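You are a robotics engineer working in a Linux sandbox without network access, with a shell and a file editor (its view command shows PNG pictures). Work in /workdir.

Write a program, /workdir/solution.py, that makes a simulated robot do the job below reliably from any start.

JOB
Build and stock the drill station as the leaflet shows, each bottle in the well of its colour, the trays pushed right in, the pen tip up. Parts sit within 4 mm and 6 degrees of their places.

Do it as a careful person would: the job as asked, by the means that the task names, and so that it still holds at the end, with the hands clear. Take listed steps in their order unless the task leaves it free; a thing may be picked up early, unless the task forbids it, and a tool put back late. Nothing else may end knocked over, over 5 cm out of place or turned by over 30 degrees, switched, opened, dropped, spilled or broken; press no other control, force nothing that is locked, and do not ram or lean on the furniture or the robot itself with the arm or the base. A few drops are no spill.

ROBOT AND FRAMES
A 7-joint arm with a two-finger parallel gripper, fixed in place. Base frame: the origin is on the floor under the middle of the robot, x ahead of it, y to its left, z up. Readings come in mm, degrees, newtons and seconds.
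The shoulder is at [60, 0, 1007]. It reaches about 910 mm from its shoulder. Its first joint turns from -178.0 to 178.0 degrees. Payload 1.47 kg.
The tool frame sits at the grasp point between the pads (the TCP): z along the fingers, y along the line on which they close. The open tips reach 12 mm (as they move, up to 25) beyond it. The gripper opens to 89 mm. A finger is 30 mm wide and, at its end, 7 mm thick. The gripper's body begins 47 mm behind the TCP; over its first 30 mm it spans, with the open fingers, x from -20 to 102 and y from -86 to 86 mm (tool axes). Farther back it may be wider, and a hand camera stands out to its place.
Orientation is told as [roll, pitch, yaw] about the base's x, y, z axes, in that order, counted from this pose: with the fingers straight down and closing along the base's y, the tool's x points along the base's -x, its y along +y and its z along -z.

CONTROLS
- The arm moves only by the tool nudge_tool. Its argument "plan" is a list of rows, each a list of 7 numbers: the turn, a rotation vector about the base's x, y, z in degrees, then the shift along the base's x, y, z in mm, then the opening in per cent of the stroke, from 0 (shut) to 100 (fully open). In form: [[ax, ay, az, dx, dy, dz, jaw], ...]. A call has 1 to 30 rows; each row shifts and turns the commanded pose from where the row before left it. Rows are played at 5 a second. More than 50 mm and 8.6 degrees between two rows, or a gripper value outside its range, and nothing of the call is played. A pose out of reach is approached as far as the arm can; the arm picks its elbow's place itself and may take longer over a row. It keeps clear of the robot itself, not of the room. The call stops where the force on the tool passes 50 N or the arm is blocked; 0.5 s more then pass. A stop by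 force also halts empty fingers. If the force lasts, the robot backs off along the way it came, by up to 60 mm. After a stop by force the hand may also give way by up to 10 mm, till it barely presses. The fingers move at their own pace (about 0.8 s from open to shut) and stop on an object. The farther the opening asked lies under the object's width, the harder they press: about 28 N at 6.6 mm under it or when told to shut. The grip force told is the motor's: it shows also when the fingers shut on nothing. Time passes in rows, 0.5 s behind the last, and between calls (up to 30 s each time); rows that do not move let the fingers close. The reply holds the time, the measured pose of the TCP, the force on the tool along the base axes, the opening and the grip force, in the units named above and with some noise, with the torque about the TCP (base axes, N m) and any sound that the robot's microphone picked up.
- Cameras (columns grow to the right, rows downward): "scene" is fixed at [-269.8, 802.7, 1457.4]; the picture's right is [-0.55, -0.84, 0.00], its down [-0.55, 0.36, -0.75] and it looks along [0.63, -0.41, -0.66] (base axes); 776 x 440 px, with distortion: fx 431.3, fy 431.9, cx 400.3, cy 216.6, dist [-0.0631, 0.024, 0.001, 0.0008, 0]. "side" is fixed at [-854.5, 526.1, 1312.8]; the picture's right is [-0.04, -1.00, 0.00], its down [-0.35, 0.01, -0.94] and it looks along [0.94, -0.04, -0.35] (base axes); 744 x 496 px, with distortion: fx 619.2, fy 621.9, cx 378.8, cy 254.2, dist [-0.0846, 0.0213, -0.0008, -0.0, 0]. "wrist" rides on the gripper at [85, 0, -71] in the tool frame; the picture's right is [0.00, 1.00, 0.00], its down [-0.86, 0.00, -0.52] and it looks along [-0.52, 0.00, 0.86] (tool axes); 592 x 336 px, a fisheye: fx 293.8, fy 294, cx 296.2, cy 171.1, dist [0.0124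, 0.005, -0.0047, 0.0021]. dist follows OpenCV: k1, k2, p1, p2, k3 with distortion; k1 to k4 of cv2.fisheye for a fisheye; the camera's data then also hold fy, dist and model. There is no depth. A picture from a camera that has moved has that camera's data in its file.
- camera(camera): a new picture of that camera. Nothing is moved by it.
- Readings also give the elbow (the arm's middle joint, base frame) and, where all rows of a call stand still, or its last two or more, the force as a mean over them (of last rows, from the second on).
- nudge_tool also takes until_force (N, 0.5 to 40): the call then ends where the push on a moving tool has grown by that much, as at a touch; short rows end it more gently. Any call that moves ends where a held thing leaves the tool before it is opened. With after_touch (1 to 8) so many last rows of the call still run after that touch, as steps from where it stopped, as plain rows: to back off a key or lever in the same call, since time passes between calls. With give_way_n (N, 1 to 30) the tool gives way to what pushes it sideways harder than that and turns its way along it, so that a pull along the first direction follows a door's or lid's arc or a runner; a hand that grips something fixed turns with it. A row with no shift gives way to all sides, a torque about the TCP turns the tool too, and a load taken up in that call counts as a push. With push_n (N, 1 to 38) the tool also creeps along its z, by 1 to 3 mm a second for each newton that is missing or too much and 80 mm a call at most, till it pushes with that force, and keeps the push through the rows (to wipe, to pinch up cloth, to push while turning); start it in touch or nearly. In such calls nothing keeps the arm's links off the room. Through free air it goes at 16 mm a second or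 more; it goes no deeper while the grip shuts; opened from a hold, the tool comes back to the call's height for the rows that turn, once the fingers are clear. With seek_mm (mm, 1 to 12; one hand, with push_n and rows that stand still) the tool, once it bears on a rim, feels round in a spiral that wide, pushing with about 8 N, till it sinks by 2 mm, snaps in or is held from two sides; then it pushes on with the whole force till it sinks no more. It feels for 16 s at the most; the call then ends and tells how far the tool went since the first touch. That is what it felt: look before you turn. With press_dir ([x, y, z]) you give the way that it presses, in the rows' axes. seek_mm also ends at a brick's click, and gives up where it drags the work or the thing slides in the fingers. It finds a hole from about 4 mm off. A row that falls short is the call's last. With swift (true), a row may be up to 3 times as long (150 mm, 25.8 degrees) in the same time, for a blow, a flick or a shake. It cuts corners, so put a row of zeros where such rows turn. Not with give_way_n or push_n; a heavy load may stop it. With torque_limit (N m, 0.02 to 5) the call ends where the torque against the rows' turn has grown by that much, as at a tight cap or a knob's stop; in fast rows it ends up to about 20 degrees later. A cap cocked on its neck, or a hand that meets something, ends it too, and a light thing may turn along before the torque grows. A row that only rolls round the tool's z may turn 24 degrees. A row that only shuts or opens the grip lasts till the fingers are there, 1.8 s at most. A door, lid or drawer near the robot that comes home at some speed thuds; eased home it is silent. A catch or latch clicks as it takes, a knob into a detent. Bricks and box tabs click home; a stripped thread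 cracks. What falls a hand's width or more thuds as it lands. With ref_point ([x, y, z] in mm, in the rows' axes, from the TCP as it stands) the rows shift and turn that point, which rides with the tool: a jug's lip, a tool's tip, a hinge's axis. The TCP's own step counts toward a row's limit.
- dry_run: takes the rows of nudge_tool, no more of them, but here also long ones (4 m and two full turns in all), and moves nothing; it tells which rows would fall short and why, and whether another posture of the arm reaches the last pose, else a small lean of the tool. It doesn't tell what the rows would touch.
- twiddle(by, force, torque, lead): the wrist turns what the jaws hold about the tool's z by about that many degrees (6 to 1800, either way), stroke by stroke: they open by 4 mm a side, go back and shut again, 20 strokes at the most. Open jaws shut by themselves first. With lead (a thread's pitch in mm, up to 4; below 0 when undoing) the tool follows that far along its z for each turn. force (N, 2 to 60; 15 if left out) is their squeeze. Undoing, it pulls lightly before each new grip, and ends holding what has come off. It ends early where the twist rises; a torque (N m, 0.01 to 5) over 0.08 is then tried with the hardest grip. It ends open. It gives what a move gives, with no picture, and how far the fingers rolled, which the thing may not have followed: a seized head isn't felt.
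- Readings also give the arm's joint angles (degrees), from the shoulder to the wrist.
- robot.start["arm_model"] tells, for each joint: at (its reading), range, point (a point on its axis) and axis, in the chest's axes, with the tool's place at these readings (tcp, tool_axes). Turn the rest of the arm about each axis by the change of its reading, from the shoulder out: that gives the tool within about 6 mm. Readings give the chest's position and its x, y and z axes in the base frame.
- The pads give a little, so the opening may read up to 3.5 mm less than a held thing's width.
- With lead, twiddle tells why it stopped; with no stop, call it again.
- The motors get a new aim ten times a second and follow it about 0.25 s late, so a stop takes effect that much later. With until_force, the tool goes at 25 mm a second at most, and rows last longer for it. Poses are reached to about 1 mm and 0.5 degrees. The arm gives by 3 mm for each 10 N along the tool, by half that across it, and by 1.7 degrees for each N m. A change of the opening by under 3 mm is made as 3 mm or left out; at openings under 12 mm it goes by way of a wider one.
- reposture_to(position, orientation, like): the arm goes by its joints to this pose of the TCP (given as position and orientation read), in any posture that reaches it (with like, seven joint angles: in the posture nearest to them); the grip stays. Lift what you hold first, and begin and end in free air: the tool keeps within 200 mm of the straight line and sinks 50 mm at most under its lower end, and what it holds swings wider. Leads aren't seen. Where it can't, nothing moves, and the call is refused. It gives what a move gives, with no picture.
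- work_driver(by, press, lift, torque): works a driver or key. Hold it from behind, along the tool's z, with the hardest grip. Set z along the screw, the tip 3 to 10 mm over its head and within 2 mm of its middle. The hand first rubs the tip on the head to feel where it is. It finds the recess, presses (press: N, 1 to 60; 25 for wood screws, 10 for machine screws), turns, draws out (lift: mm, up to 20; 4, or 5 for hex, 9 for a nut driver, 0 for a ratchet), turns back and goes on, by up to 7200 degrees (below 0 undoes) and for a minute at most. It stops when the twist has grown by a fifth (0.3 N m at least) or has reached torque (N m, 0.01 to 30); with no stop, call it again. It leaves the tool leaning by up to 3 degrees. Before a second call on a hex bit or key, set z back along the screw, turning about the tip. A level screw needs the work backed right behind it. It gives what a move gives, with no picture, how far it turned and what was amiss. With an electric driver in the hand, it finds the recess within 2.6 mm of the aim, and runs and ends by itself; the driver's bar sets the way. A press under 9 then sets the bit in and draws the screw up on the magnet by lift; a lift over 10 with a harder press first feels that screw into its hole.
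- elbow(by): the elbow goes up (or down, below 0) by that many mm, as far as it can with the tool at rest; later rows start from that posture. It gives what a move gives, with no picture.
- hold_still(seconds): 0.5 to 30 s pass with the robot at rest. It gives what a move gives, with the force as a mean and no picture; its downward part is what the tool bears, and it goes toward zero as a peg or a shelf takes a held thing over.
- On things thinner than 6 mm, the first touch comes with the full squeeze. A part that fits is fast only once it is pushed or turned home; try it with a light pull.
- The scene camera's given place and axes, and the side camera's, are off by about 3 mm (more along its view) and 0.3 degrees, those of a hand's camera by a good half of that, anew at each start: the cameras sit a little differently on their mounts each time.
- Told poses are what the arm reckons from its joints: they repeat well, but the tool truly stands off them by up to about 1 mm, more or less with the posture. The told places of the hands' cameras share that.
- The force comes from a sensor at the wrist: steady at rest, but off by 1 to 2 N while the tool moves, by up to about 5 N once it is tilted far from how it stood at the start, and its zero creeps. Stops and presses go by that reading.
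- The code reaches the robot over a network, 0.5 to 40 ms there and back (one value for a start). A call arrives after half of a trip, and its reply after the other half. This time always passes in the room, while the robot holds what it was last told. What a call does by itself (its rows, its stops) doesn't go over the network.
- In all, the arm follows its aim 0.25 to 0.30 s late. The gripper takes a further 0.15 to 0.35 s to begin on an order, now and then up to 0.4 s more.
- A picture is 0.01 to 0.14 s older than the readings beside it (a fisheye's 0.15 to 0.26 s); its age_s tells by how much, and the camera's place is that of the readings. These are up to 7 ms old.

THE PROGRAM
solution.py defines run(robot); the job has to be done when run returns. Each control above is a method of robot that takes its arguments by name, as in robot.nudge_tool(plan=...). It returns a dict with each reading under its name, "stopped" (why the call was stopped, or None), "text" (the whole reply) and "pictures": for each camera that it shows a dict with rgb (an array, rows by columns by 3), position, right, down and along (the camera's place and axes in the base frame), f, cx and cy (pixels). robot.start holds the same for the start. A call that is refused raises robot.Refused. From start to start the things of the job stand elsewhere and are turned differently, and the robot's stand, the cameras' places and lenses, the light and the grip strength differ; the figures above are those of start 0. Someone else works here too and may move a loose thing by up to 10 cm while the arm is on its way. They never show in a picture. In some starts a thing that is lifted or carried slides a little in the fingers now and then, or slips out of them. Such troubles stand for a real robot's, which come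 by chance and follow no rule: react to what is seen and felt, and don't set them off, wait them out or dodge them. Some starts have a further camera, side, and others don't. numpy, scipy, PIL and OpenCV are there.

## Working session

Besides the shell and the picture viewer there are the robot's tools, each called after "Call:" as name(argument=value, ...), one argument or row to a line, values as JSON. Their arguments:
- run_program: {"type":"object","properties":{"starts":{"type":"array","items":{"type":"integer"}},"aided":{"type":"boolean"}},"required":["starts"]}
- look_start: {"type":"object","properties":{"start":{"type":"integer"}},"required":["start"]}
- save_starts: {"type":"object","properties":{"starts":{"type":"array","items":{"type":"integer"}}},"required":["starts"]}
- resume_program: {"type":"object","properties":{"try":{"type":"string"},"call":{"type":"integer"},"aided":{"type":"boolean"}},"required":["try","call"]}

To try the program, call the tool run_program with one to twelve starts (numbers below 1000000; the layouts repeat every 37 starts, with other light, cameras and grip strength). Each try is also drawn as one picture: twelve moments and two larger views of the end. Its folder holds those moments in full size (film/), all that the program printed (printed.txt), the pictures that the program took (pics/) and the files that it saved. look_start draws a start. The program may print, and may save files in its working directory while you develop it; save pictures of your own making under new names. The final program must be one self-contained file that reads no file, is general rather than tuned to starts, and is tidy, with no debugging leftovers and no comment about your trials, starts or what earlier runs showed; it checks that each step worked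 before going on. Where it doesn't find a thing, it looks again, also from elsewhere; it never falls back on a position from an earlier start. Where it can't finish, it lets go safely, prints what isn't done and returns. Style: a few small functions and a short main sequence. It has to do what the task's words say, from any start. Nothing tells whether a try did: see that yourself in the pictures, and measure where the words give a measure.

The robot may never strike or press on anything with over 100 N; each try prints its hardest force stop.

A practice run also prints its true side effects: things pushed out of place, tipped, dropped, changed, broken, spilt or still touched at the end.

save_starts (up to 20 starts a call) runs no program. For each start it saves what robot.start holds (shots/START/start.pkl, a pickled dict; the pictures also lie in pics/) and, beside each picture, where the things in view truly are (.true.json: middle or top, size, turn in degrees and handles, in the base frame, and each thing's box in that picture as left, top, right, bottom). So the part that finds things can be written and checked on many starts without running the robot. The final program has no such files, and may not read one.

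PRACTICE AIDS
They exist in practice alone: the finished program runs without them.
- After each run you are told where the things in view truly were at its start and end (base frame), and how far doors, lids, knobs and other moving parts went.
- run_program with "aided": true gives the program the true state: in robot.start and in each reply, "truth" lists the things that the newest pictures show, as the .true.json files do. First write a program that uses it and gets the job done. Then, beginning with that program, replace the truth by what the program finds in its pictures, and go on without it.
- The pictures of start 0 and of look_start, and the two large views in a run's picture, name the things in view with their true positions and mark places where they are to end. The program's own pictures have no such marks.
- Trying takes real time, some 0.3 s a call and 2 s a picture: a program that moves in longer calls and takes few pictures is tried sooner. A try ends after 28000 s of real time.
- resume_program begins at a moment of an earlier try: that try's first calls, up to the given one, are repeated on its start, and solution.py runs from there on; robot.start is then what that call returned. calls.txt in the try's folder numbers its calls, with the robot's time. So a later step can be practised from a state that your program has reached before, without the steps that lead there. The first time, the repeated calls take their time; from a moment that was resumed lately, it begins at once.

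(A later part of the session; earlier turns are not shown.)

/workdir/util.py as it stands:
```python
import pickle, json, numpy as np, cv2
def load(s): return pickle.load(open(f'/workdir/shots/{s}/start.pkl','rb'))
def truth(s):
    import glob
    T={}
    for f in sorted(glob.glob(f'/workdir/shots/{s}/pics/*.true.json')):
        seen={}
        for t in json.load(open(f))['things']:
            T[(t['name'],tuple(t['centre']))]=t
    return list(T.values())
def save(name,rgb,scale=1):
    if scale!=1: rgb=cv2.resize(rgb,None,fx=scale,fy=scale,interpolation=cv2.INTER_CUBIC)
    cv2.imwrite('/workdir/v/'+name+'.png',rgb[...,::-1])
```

View /workdir/v/m12.png

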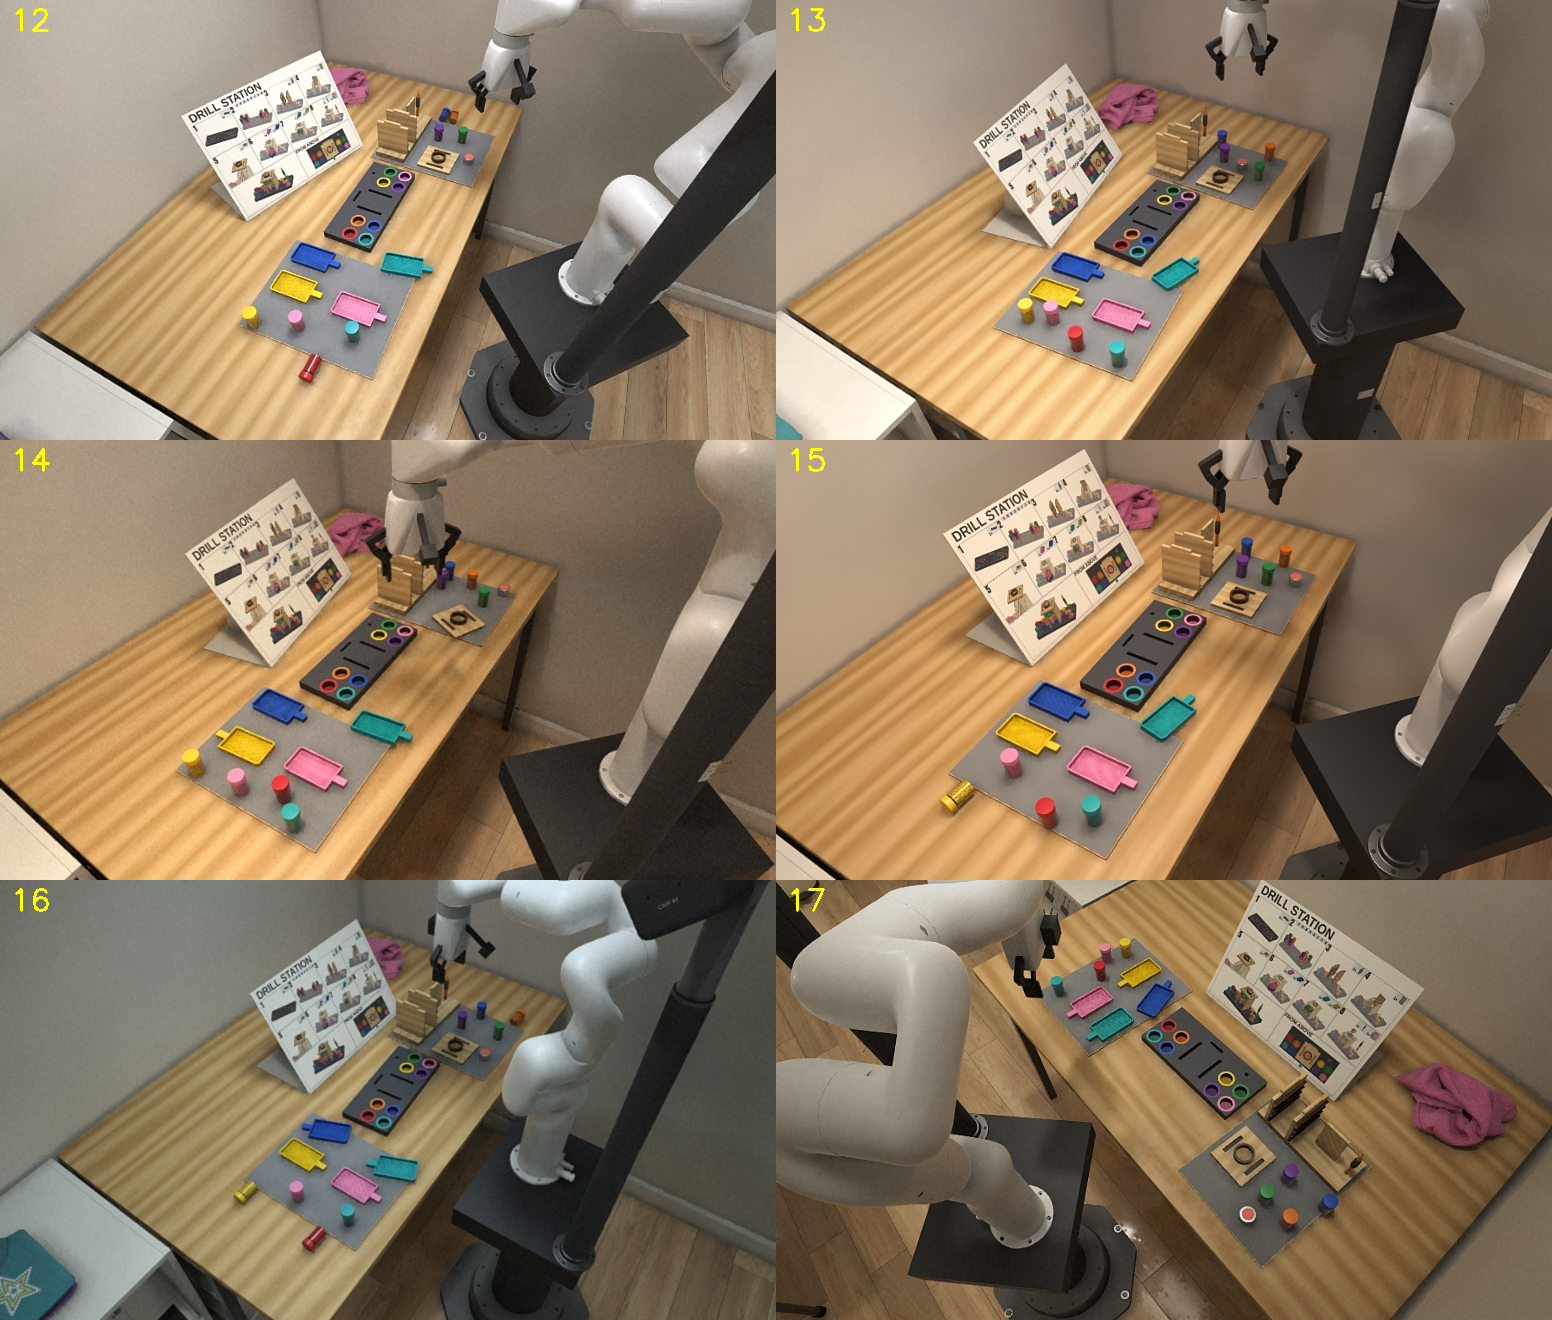

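```bash
cd /workdir; cat >> util.py <<'E'
def project(c,P):
    P=np.asarray(P,float); d=P-c['position']
    x,y,z=d@c['right'],d@c['down'],d@c['along']
    k=c['dist']
    if c['model']=='fisheye':
        r=np.hypot(x,y)+1e-9; t=np.arctan2(r,z); t2=t*t
        s=t*(1+t2*(k[0]+t2*(k[1]+t2*(k[2]+t2*k[3]))))/r
        u,v=x*s,y*s
    else:
        x,y=x/z,y/z; r2=x*x+y*y; g=1+r2*(k[0]+r2*(k[1]+r2*k[4]))
        u=x*g+2*k[2]*x*y+k[3]*(r2+2*x*x); v=y*g+k[2]*(r2+2*y*y)+2*k[3]*x*y
    return np.stack([c['f']*u+c['cx'],c['fy']*v+c['cy']],-1)
def rays(c,uv):
    uv=np.asarray(uv,float).reshape(-1,1,2)
    K=np.array([[c['f'],0,c['cx']],[0,c['fy'],c['cy']],[0,0,1]])
    if c['model']=='fisheye':
        x=(uv[:,0,0]-c['cx'])/c['f']; y=(uv[:,0,1]-c['cy'])/c['fy']; rd=np.hypot(x,y)+1e-12; t=rd.copy(); k=c['dist']
        for _ in range(8):
            t2=t*t; t=rd/(1+t2*(k[0]+t2*(k[1]+t2*(k[2]+t2*k[3]))))
        d=np.c_[x/rd*np.sin(t),y/rd*np.sin(t),np.cos(t)]
    else:
        n=cv2.undistortPoints(uv,K,np.array(c['dist'],float))[:,0]; d=np.c_[n,np.ones(len(n))]
    d=d@np.array([c['right'],c['down'],c['along']]); return d/np.linalg.norm(d,axis=1)[:,None]
def tri(obs):
    A=np.zeros((3,3));b=np.zeros(3)
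    for c,uv in obs:
        d=rays(c,uv)[0]; M=np.eye(3)-np.outer(d,d); A+=M; b+=M@c['position']
    return np.linalg.solve(A,b)
def onplane(c,uv,z):
    d=rays(c,uv); return c['position']+d*((z-c['position'][2])/d[:,2])[:,None]
E
python3 -c "
from util import *
d=load(0)['pictures']
a=np.radians(-40); R=np.array([[np.cos(a),np.sin(a),0],[-np.sin(a),np.cos(a),0],[0,0,1]])
for n,sa,sb in [('TL',(192,143),(40,349)),('TR',(697,50),(371,58)),('BR',(852,456),(590,367)),('BL',(374,626),(374,712)),('pen',(1121,285),(765,188)),('wax',(1141,518),(876,388))]:
    P=tri([(d['side'],(190+sa[0]/4-.4,130+sa[1]/4-.4)),(d['scene'],(160+sb[0]/3.5-.4,50+sb[1]/3.5-.4))]); print(n,P.round(),(R@(P-[447,462,0])).round())
"
```

```text
TL [ 561.  793. 1011.] [-125.  327. 1011.]
TR [ 856.  496. 1009.] [ 291.  289. 1009.]
BR [754. 392. 747.] [280. 144. 747.]
BL [459. 690. 752.] [-137.  183.  752.]
pen [755. 212. 865.] [396.   7. 865.]
wax [564. 228. 772.] [ 240. -104.  772.]
```

```bash
cd /workdir; cat > xlib.py <<'E'
import numpy as np, cv2, pickle, os, time
from scipy.spatial.transform import Rotation as Rot
R0=np.diag([-1.,1,-1])
def rz(a): return Rot.from_euler('z',a,degrees=True).as_matrix()
def ry(a): return Rot.from_euler('y',a,degrees=True).as_matrix()
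def rx(a): return Rot.from_euler('x',a,degrees=True).as_matrix()
CAM=np.array([85.,0,-71]); ALONG=np.array([-.52,0,.854])
class Arm:
    def __init__(s,robot):
        s.r=robot; s.take(robot.start); s.jaw=100; s.shots=[]
    def take(s,r):
        s.last=r; s.p=np.array(r['position'],float); s.R=Rot.from_euler('xyz',r['orientation'],degrees=True).as_matrix()@R0
    def go(s,p,R=None,jaw=None,step=45,**kw):
        R=s.R if R is None else R; s.jaw=s.jaw if jaw is None else jaw
        p=np.array(p,float)
        dp=p-s.p; dr=Rot.from_matrix(R@s.R.T).as_rotvec(degrees=True)
        n=int(max(1,np.ceil(np.linalg.norm(dp)/step),np.ceil(np.linalg.norm(dr)/8)))
        rows=[[*map(float,dr/n),*map(float,dp/n),float(s.jaw)]]*n
        for i in range(0,n,30):
            s.take(s.r.nudge_tool(plan=rows[i:i+30],**kw))
        l=s.last
        print('go',p.round(1),'err',(s.p-p).round(1),Rot.from_matrix(s.R@R.T).as_rotvec(degrees=True).round(1),'t',l['time_s'],'F',l['force'],'w',l['gripper_width'],l['grasp_force'],'J',l['joint angles'],l['stopped'],list(l.get('pictures',{})))
    def shot(s,name,cam='wrist'):
        r=s.r.camera(camera=cam); c=r['pictures'][cam]
        s.shots.append((name,c,{k:v for k,v in r.items() if k!='pictures'}))
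        return c
    def dump(s): pickle.dump(s.shots,open('shots.pkl','wb'))
E
cat xlib.py > solution.py; cat >> solution.py <<'E'
def run(robot):
    print(os.getcwd(), os.listdir('.'))
    a=Arm(robot); B=rz(-40); O=np.array([447,462,0.])
    L=lambda x,y,z: O+B@np.array([x,y,z])
    def view(name,pt,d,yaw,pitch=0):
        R=rz(yaw)@ry(-pitch)@R0
        cam=pt-d*(R@ALONG); a.go(cam-R@CAM,R); a.shot(name)
    a.go(L(-100,-100,1050),rz(45)@R0)
    print(a.last['text'])
    r=robot.camera(camera='wrist'); print(r['text'], r.keys())
    BL=np.array([459,690,750.]);BR=np.array([754,392,748.]);TL=np.array([561,793,1010.])
    Q=lambda u,v: BL+u*(BR-BL)+v*(TL-BL)
    view('leaf',Q(.5,.5),280,45,30)
    for v in (.72,.45):
        for u in (.2,.5,.8):
            view('leaf',Q(u,v)+[0,0,10],150,45,30)
    for u in (.75,.3):
        view('leaf',Q(u,.2),160,45,15)
    a.go(L(0,-50,1000),rz(50)@R0)
    view('base',L(0,0,762),250,50)
    view('base',L(0,10,762),160,50)
    view('base',L(90,10,762),150,50)
    a.go(L(100,-50,1000))
    view('rack',L(300,20,820),260,45)
    view('rack',L(260,20,840),180,45)
    view('rack',L(370,20,840),180,45)
    view('roof',L(242,-170,760),170,45)
    view('bot',L(430,-80,760),200,45)
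    a.go(L(100,-50,1000))
    view('tray',L(-300,0,760),300,45)
    view('tray',L(-244,-124,760),150,45)
    a.dump()
E
```

```text
(no output)
```

Call:
run_program(
  starts=[0],
  aided=true,
)

```text
start 0: the program ran to its end; ended at 40 s after 43 calls; force stops 0; side effects: none; picture: runs/003_start0/film.png
truly, at the start (base frame, mm): station base middle [447.0, 462.0, 751.0], turned -40.0 degrees; railed tower side middle [642.0, 334.0, 806.0], turned -45.0 degrees; railed tower side middle [684.0, 291.0, 806.0], turned -45.0 degrees; tower back middle [732.0, 244.0, 801.0], turned -45.0 degrees; tower roof middle [503.0, 152.0, 756.0], turned -132.0 degrees; blue tower tray middle [301.0, 622.0, 752.0], turned -51.0 degrees; pink tower tray middle [125.0, 593.0, 752.0], turned -51.0 degrees; yellow tower tray middle [308.0, 731.0, 752.0], turned -50.0 degrees; teal tower tray middle [180.0, 524.0, 752.0], turned -51.0 degrees; red drill bottle middle [92.0, 666.0, 771.0], turned 132.0 degrees; orange drill bottle middle [652.0, 91.0, 771.0], turned -45.0 degrees; yellow drill bottle middle [213.0, 766.0, 771.0], turned -51.0 degrees; green drill bottle middle [608.0, 134.0, 771.0], turned -45.0 degrees; teal drill bottle middle [49.0, 635.0, 771.0], turned -51.0 degrees; blue drill bottle middle [783.0, 134.0, 754.0], turned 52.0 degrees; purple drill bottle middle [654.0, 180.0, 771.0], turned -45.0 degrees
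truly, at the end (base frame, mm): station base middle [447.0, 462.0, 751.0], turned -40.0 degrees; railed tower side middle [642.0, 334.0, 806.0], turned -45.0 degrees; railed tower side middle [684.0, 291.0, 806.0], turned -45.0 degrees; tower back middle [732.0, 244.0, 801.0], turned -45.0 degrees; tower roof middle [503.0, 152.0, 756.0], turned -132.0 degrees; blue tower tray middle [301.0, 622.0, 752.0], turned -51.0 degrees; pink tower tray middle [125.0, 593.0, 752.0], turned -51.0 degrees; yellow tower tray middle [308.0, 731.0, 752.0], turned -50.0 degrees; teal tower tray middle [180.0, 524.0, 752.0], turned -51.0 degrees; red drill bottle middle [92.0, 666.0, 771.0], turned 132.0 degrees; orange drill bottle middle [652.0, 91.0, 771.0], turned -45.0 degrees; yellow drill bottle middle [213.0, 766.0, 771.0], turned -51.0 degrees; green drill bottle middle [608.0, 134.0, 771.0], turned -45.0 degrees; teal drill bottle middle [49.0, 635.0, 771.0], turned -51.0 degrees; blue drill bottle middle [783.0, 134.0, 754.0], turned 52.0 degrees; purple drill bottle middle [654.0, 180.0, 771.0], turned -45.0 degrees
go [725.  482.  928.4] err [ 1.8 -1.5  0.6] [0.1 0.1 0. ] t 15.8 F [-0.6, -0.1, 0.3] w 88.9 0.0 J [17.1, 73.3, 63.8, 35.6, -61.3, 59.4, -175.8] None []
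go [689.9 476.3 864.4] err [17.1  1.3 32.2] [ 5.4 -5.5 -0.1] t 17.9 F [-0.1, -0.3, 0.1] w 88.9 0.1 J [20.6, 81.9, 89.5, 28.3, -87.4, 74.3, -175.7] None []
go [557.1 610.4 865.3] err [ 28.6 -27.1   5.5] [ 0.9 -1.3  0. ] t 19.7 F [0.0, -1.0, 0.4] w 88.9 0.1 J [37.0, 81.7, 83.6, 22.6, -85.3, 79.2, -165.3] None []
go [ 414.9  423.7 1000. ] err [ 0.2  0.5 -0.8] [ 0.4 -0.3 -0.1] t 21.8 F [-0.2, -0.5, 0.0] w 88.9 0.1 J [-6.3, 65.1, 102.6, 88.1, -65.2, 101.9, -142.6] None []
go [418.1 427.5 904.5] err [-0.2 -0.2  0.6] [-0.1  0.6 -0. ] t 23.0 F [-0.2, 0.3, -0.1] w 88.9 0.1 J [-8.1, 71.9, 96.1, 95.7, -70.7, 94.1, -140.8] None []
go [454.6 471.  827.6] err [-0.7  0.8 -0. ] [-0.5 -0.1  0.2] t 24.2 F [-0.5, -0.3, -0.3] w 88.9 0.0 J [2.0, 77.5, 86.9, 84.0, -77.4, 88.8, -144.7] None []
go [526.9 417.2 819.1] err [ 0.   0.  -0.6] [ 0.4  0.  -0.1] t 25.5 F [-0.1, -0.2, -0.2] w 88.9 0.0 J [-4.9, 79.2, 86.7, 81.3, -78.6, 88.0, -154.0] None []
go [ 491.5  359.4 1000. ] err [-0.4 -1.1  0.3] [ 0.  -0.1 -0. ] t 27.1 F [0.1, -0.1, 0.4] w 88.9 0.1 J [-14.9, 65.5, 102.3, 85.7, -65.9, 102.6, -153.6] None []
go [654.2 249.  971. ] err [ 0.8 -0.1 -0.4] [0. 0. 0.] t 28.7 F [0.0, 0.4, 0.2] w 88.9 0.1 J [-13.2, 68.4, 93.0, 60.1, -72.4, 103.1, -175.5] None []
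go [652.9 304.1 922.7] err [-0.7  0.6  0.3] [-0.2  0.1  0.1] t 29.9 F [-0.1, -0.2, -0.1] w 88.9 0.0 J [-5.6, 72.9, 90.6, 57.0, -76.0, 99.9, -172.5] None []
go [737.2 233.4 922.7] err [-68.   56.6   0.4] [0.  0.  0.1] t 30.8 F [0.2, 0.2, -0.3] w 88.9 0.1 J [-3.8, 79.7, 103.1, 52.3, -89.6, 106.6, -175.4] None []
go [520.7 173.8 834.2] err [-0.2 -0.4 -0.3] [ 0.  -0.1  0.1] t 32.5 F [0.1, -0.2, 0.6] w 88.9 0.0 J [-46.5, 94.9, 103.6, 115.5, -88.8, 104.3, -156.5] None []
go [711.5 110.9 859.8] err [-58.8  18.9  -7.4] [-0.1 -0.   0.1] t 34.1 F [-0.1, 0.1, -0.1] w 88.9 0.0 J [-35.9, 89.1, 102.9, 85.2, -90.2, 103.0, -175.7] None []
go [ 491.5  359.4 1000. ] err [-0.3 -0.   0.4] [-0.1  0.1 -0.6] t 36.3 F [-0.1, -0.1, -0.2] w 88.9 0.0 J [-10.9, 74.8, 111.1, 84.0, -76.0, 112.1, -145.8] None []
go [167.  604.6 945.2] err [0.2 0.4 0.2] [ 0.1 -0.2  0.1] t 38.9 F [0.1, -0.5, 0.0] w 88.9 0.1 J [35.0, 73.3, 98.9, 75.5, -75.9, 102.5, -111.8] None []
go [185.3 528.8 817.1] err [-0.7 -0.2 -0.4] [ 0.3 -0.1  0.3] t 40.4 F [0.1, -0.4, -0.2] w 88.9 0.0 J [15.3, 83.7, 93.6, 104.5, -83.3, 91.7, -105.2] None []
```

```bash
cd /workdir; ls runs/003_start0 runs/003_start0/pics | head -60; head -60 runs/003_start0/printed.txt | cut -c1-400; head -20 runs/003_start0/calls.txt | cut -c1-300
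```

```text
runs/003_start0:
calls.txt
film
film.png
pics
printed.txt
shots.pkl
solution.py

runs/003_start0/pics:
000_scene.json
000_scene.png
000_side.json
000_side.png
000_wrist.json
000_wrist.png
002_wrist.json
002_wrist.png
005_wrist.json
005_wrist.png
007_wrist.json
007_wrist.png
009_wrist.json
009_wrist.png
012_wrist.json
012_wrist.png
014_wrist.json
014_wrist.png
016_wrist.json
016_wrist.png
019_wrist.json
019_wrist.png
021_wrist.json
021_wrist.png
023_wrist.json
023_wrist.png
027_wrist.json
027_wrist.png
029_wrist.json
029_wrist.png
031_wrist.json
031_wrist.png
035_wrist.json
035_wrist.png
037_wrist.json
037_wrist.png
039_wrist.json
039_wrist.png
042_wrist.json
042_wrist.png
044_wrist.json
044_wrist.png
048_wrist.json
048_wrist.png
050_wrist.json
050_wrist.png
/workdir/runs/003_start0 ['.link', 'solution.py', 'printed.txt', 'pics']
go [ 306.1  449.7 1050. ] err [-0.9  0.9  0.9] [0.1 0.1 0.1] t 2.6 F [-0.2, -0.1, -0.3] w 88.9 0.0 J [76.9, 6.8, -16.6, 95.3, 2.0, 78.2, -165.1] None []
time_s: 2.6
position: [305.2, 450.6, 1050.9]
orientation: [0.1, 0.0, 45.1]
force: [-0.2, -0.1, -0.3]
wrist_torque: [0.02, -0.03, -0.01]
gripper_width: 88.9
grasp_force: 0.0
joint angles: [76.9, 6.8, -16.6, 95.3, 2.0, 78.2, -165.1]
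elbow: [93.9, 78.8, 1292.0]
joints allow a turn about the tool's z of: [340.0, -10.0]
chest position: [-0.1, -0.1, 1007.0]
chest axes: [[1.0, 0.0, 0.0], [0.0, 1.0, 0.0], [0.0, 0.0, 1.0]]
taken dict_keys(['stopped', 'text', 'taken', 'truth', 'pictures'])
go [561.  496.  994.3] err [-0.1  0.6 -1.2] [-0.2 -0.1  0. ] t 5.3 F [-0.2, -0.4, 0.3] w 88.9 0.1 J [35.7, 26.1, 10.9, 90.0, -8.0, 34.6, -175.4] None []
go [575.5 688.7 999.8] err [ -3.6 -53.6  -1.2] [ 0.3 -0.  -0.1] t 7.8 F [0.0, -0.5, -0.1] w 88.9 0.0 J [50.5, 67.1, 9.1, 19.0, -13.0, 64.3, -170.5] None []
go [664.  599.3 999.2] err [-88.2  33.   -1.4] [ 0.2 -0.1 -0.1] t 8.7 F [0.0, -0.1, -0.1] w 88.9 0.0 J [50.0, 66.8, 9.0, 19.8, -12.8, 63.8, -170.9] None []
go [752.5 509.9 998.6] err [-153.2  103.1   -0.4] [ 0.2 -0.1 -0.1] t 10.3 F [-0.3, -0.6, -0.1] w 88.9 0.1 J [47.4, 64.0, 7.6, 24.8, -10.0, 61.3, -173.5] None []
go [548.  660.8 929.6] err [ 1.7 -1.  -0.1] [0.2 0.1 0.3] t 12.4 F [0.3, -0.2, 0.1] w 88.9 0.1 J [54.1, 61.4, 0.7, 40.7, -6.7, 48.3, -167.8] None []
go [636.5 571.4 929. ] err [-2.6  1.9 -1.2] [-0.1  0.  -0.2] t 14.5 F [-0.2, -0.6, 0.2] w 88.9 0.0 J [41.2, 56.0, 7.8, 50.9, -8.9, 43.6, -176.1] None []
go [725.  482.  928.4] err [ 1.8 -1.5  0.6] [0.1 0.1 0. ] t 15.8 F [-0.6, -0.1, 0.3] w 88.9 0.0 J [17.1, 73.3, 63.8, 35.6, -61.3, 59.4, -175.8] None []
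go [689.9 476.3 864.4] err [17.1  1.3 32.2] [ 5.4 -5.5 -0.1] t 17.9 F [-0.1, -0.3, 0.1] w 88.9 0.1 J [20.6, 81.9, 89.5, 28.3, -87.4, 74.3, -175.7] None []
go [557.1 610.4 865.3] err [ 28.6 -27.1   5.5] [ 0.9 -1.3  0. ] t 19.7 F [0.0, -1.0, 0.4] w 88.9 0.1 J [37.0, 81.7, 83.6, 22.6, -85.3, 79.2, -165.3] None []
go [ 414.9  423.7 1000. ] err [ 0.2  0.5 -0.8] [ 0.4 -0.3 -0.1] t 21.8 F [-0.2, -0.5, 0.0] w 88.9 0.1 J [-6.3, 65.1, 102.6, 88.1, -65.2, 101.9, -142.6] None []
go [418.1 427.5 904.5] err [-0.2 -0.2  0.6] [-0.1  0.6 -0. ] t 23.0 F [-0.2, 0.3, -0.1] w 88.9 0.1 J [-8.1, 71.9, 96.1, 95.7, -70.7, 94.1, -140.8] None []
go [454.6 471.  827.6] err [-0.7  0.8 -0. ] [-0.5 -0.1  0.2] t 24.2 F [-0.5, -0.3, -0.3] w 88.9 0.0 J [2.0, 77.5, 86.9, 84.0, -77.4, 88.8, -144.7] None []
go [526.9 417.2 819.1] err [ 0.   0.  -0.6] [ 0.4  0.  -0.1] t 25.5 F [-0.1, -0.2, -0.2] w 88.9 0.0 J [-4.9, 79.2, 86.7, 81.3, -78.6, 88.0, -154.0] None []
go [ 491.5  359.4 1000. ] err [-0.4 -1.1  0.3] [ 0.  -0.1 -0. ] t 27.1 F [0.1, -0.1, 0.4] w 88.9 0.1 J [-14.9, 65.5, 102.3, 85.7, -65.9, 102.6, -153.6] None []
go [654.2 249.  971. ] err [ 0.8 -0.1 -0.4] [0. 0. 0.] t 28.7 F [0.0, 0.4, 0.2] w 88.9 0.1 J [-13.2, 68.4, 93.0, 60.1, -72.4, 103.1, -175.5] None []
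go [652.9 304.1 922.7] err [-0.7  0.6  0.3] [-0.2  0.1  0.1] t 29.9 F [-0.1, -0.2, -0.1] w 88.9 0.0 J [-5.6, 72.9, 90.6, 57.0, -76.0, 99.9, -172.5] None []
go [737.2 233.4 922.7] err [-68.   56.6   0.4] [0.  0.  0.1] t 30.8 F [0.2, 0.2, -0.3] w 88.9 0.1 J [-3.8, 79.7, 103.1, 52.3, -89.6, 106.6, -175.4] None []
go [520.7 173.8 834.2] err [-0.2 -0.4 -0.3] [ 0.  -0.1  0.1] t 32.5 F [0.1, -0.2, 0.6] w 88.9 0.0 J [-46.5, 94.9, 103.6, 115.5, -88.8, 104.3, -156.5] None []
go [711.5 110.9 859.8] err [-58.8  18.9  -7.4] [-0.1 -0.   0.1] t 34.1 F [-0.1, 0.1, -0.1] w 88.9 0.0 J [-35.9, 89.1, 102.9, 85.2, -90.2, 103.0, -175.7] None []
go [ 491.5  359.4 1000. ] err [-0.3 -0.   0.4] [-0.1  0.1 -0.6] t 36.3 F [-0.1, -0.1, -0.2] w 88.9 0.0 J [-10.9, 74.8, 111.1, 84.0, -76.0, 112.1, -145.8] None []
go [167.  604.6 945.2] err [0.2 0.4 0.2] [ 0.1 -0.2  0.1] t 38.9 F [0.1, -0.5, 0.0] w 88.9 0.1 J [35.0, 73.3, 98.9, 75.5, -75.9, 102.5, -111.8] None []
go [185.3 528.8 817.1] err [-0.7 -0.2 -0.4] [ 0.3 -0.1  0.3] t 40.4 F [0.1, -0.4, -0.2] w 88.9 0.0 J [15.3, 83.7, 93.6, 104.5, -83.3, 91.7, -105.2] None []
1 2.6 s nudge_tool
2 2.7 s camera
3 5.3 s nudge_tool
4 5.3 s camera
5 7.8 s nudge_tool
6 7.8 s camera
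7 8.7 s nudge_tool
8 8.7 s camera
9 10.3 s nudge_tool
10 10.4 s camera
11 12.4 s nudge_tool
12 12.4 s camera
13 14.5 s nudge_tool
14 14.5 s camera
15 15.8 s nudge_tool
16 15.9 s camera
17 17.9 s nudge_tool
18 18.0 s camera
19 19.7 s nudge_tool
20 19.8 s camera
```

View /workdir/runs/003_start0/film.png

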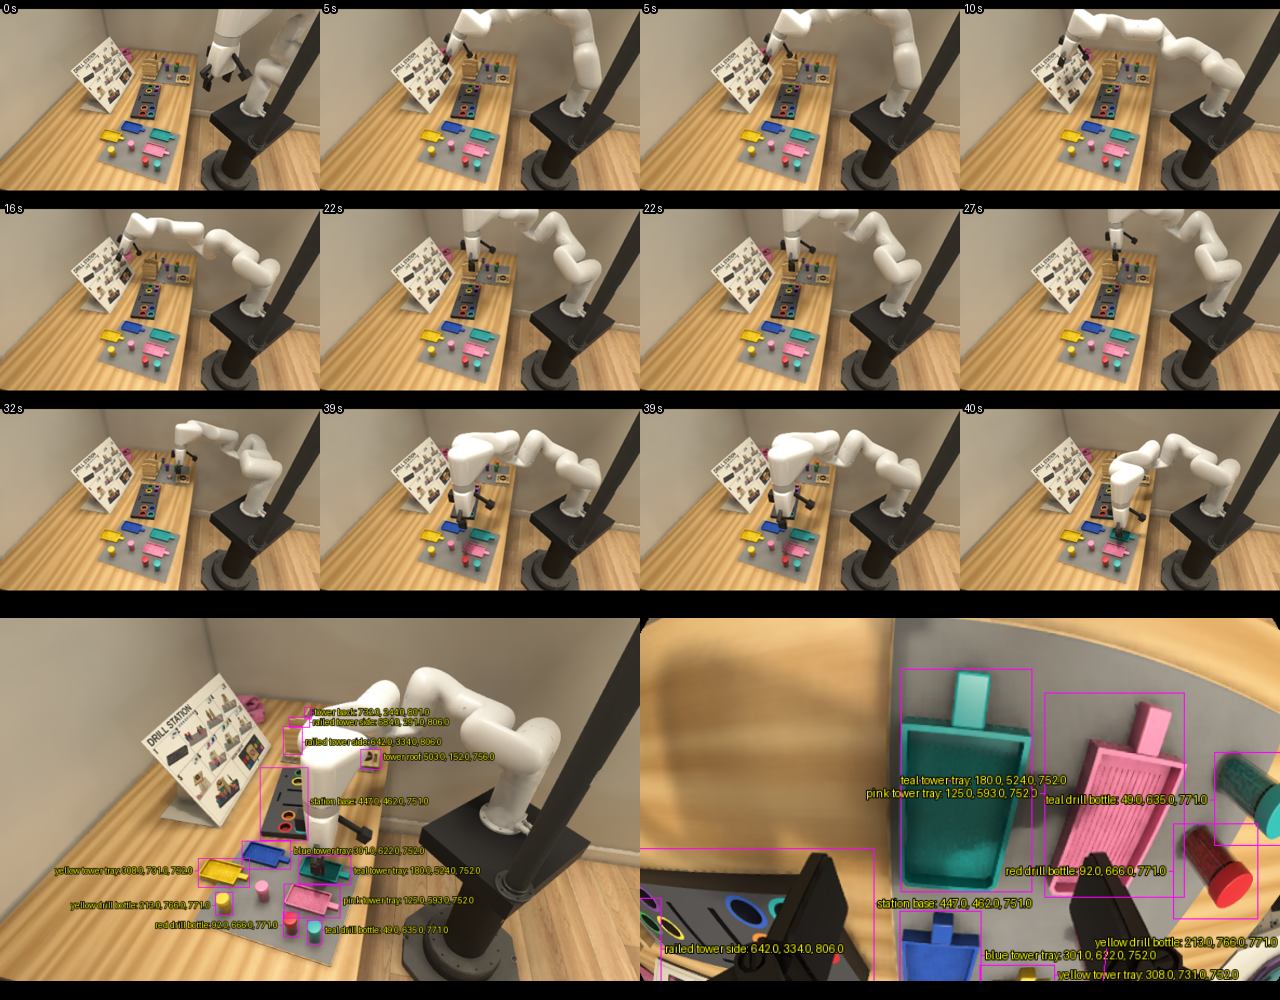

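```bash
cd /workdir; python3 -c "
from util import *
S=pickle.load(open('runs/003_start0/shots.pkl','rb'))
im=[c['rgb'][::-1,::-1] for n,c,r in S]
print([n for n,c,r in S])
save('a',np.vstack([np.hstack([im[0],im[4]]),np.hstack([im[5],im[6]]),np.hstack([im[7],im[8]])]),1.6)
save('b',np.vstack([np.hstack([im[9],im[10]]),np.hstack([im[11],im[12]]),np.hstack([im[13],im[14]]),np.hstack([im[15],im[16]])]),1.5)
"
```

```text
['leaf', 'leaf', 'leaf', 'leaf', 'leaf', 'leaf', 'leaf', 'leaf', 'leaf', 'base', 'base', 'base', 'rack', 'rack', 'rack', 'roof', 'bot', 'tray', 'tray']
```

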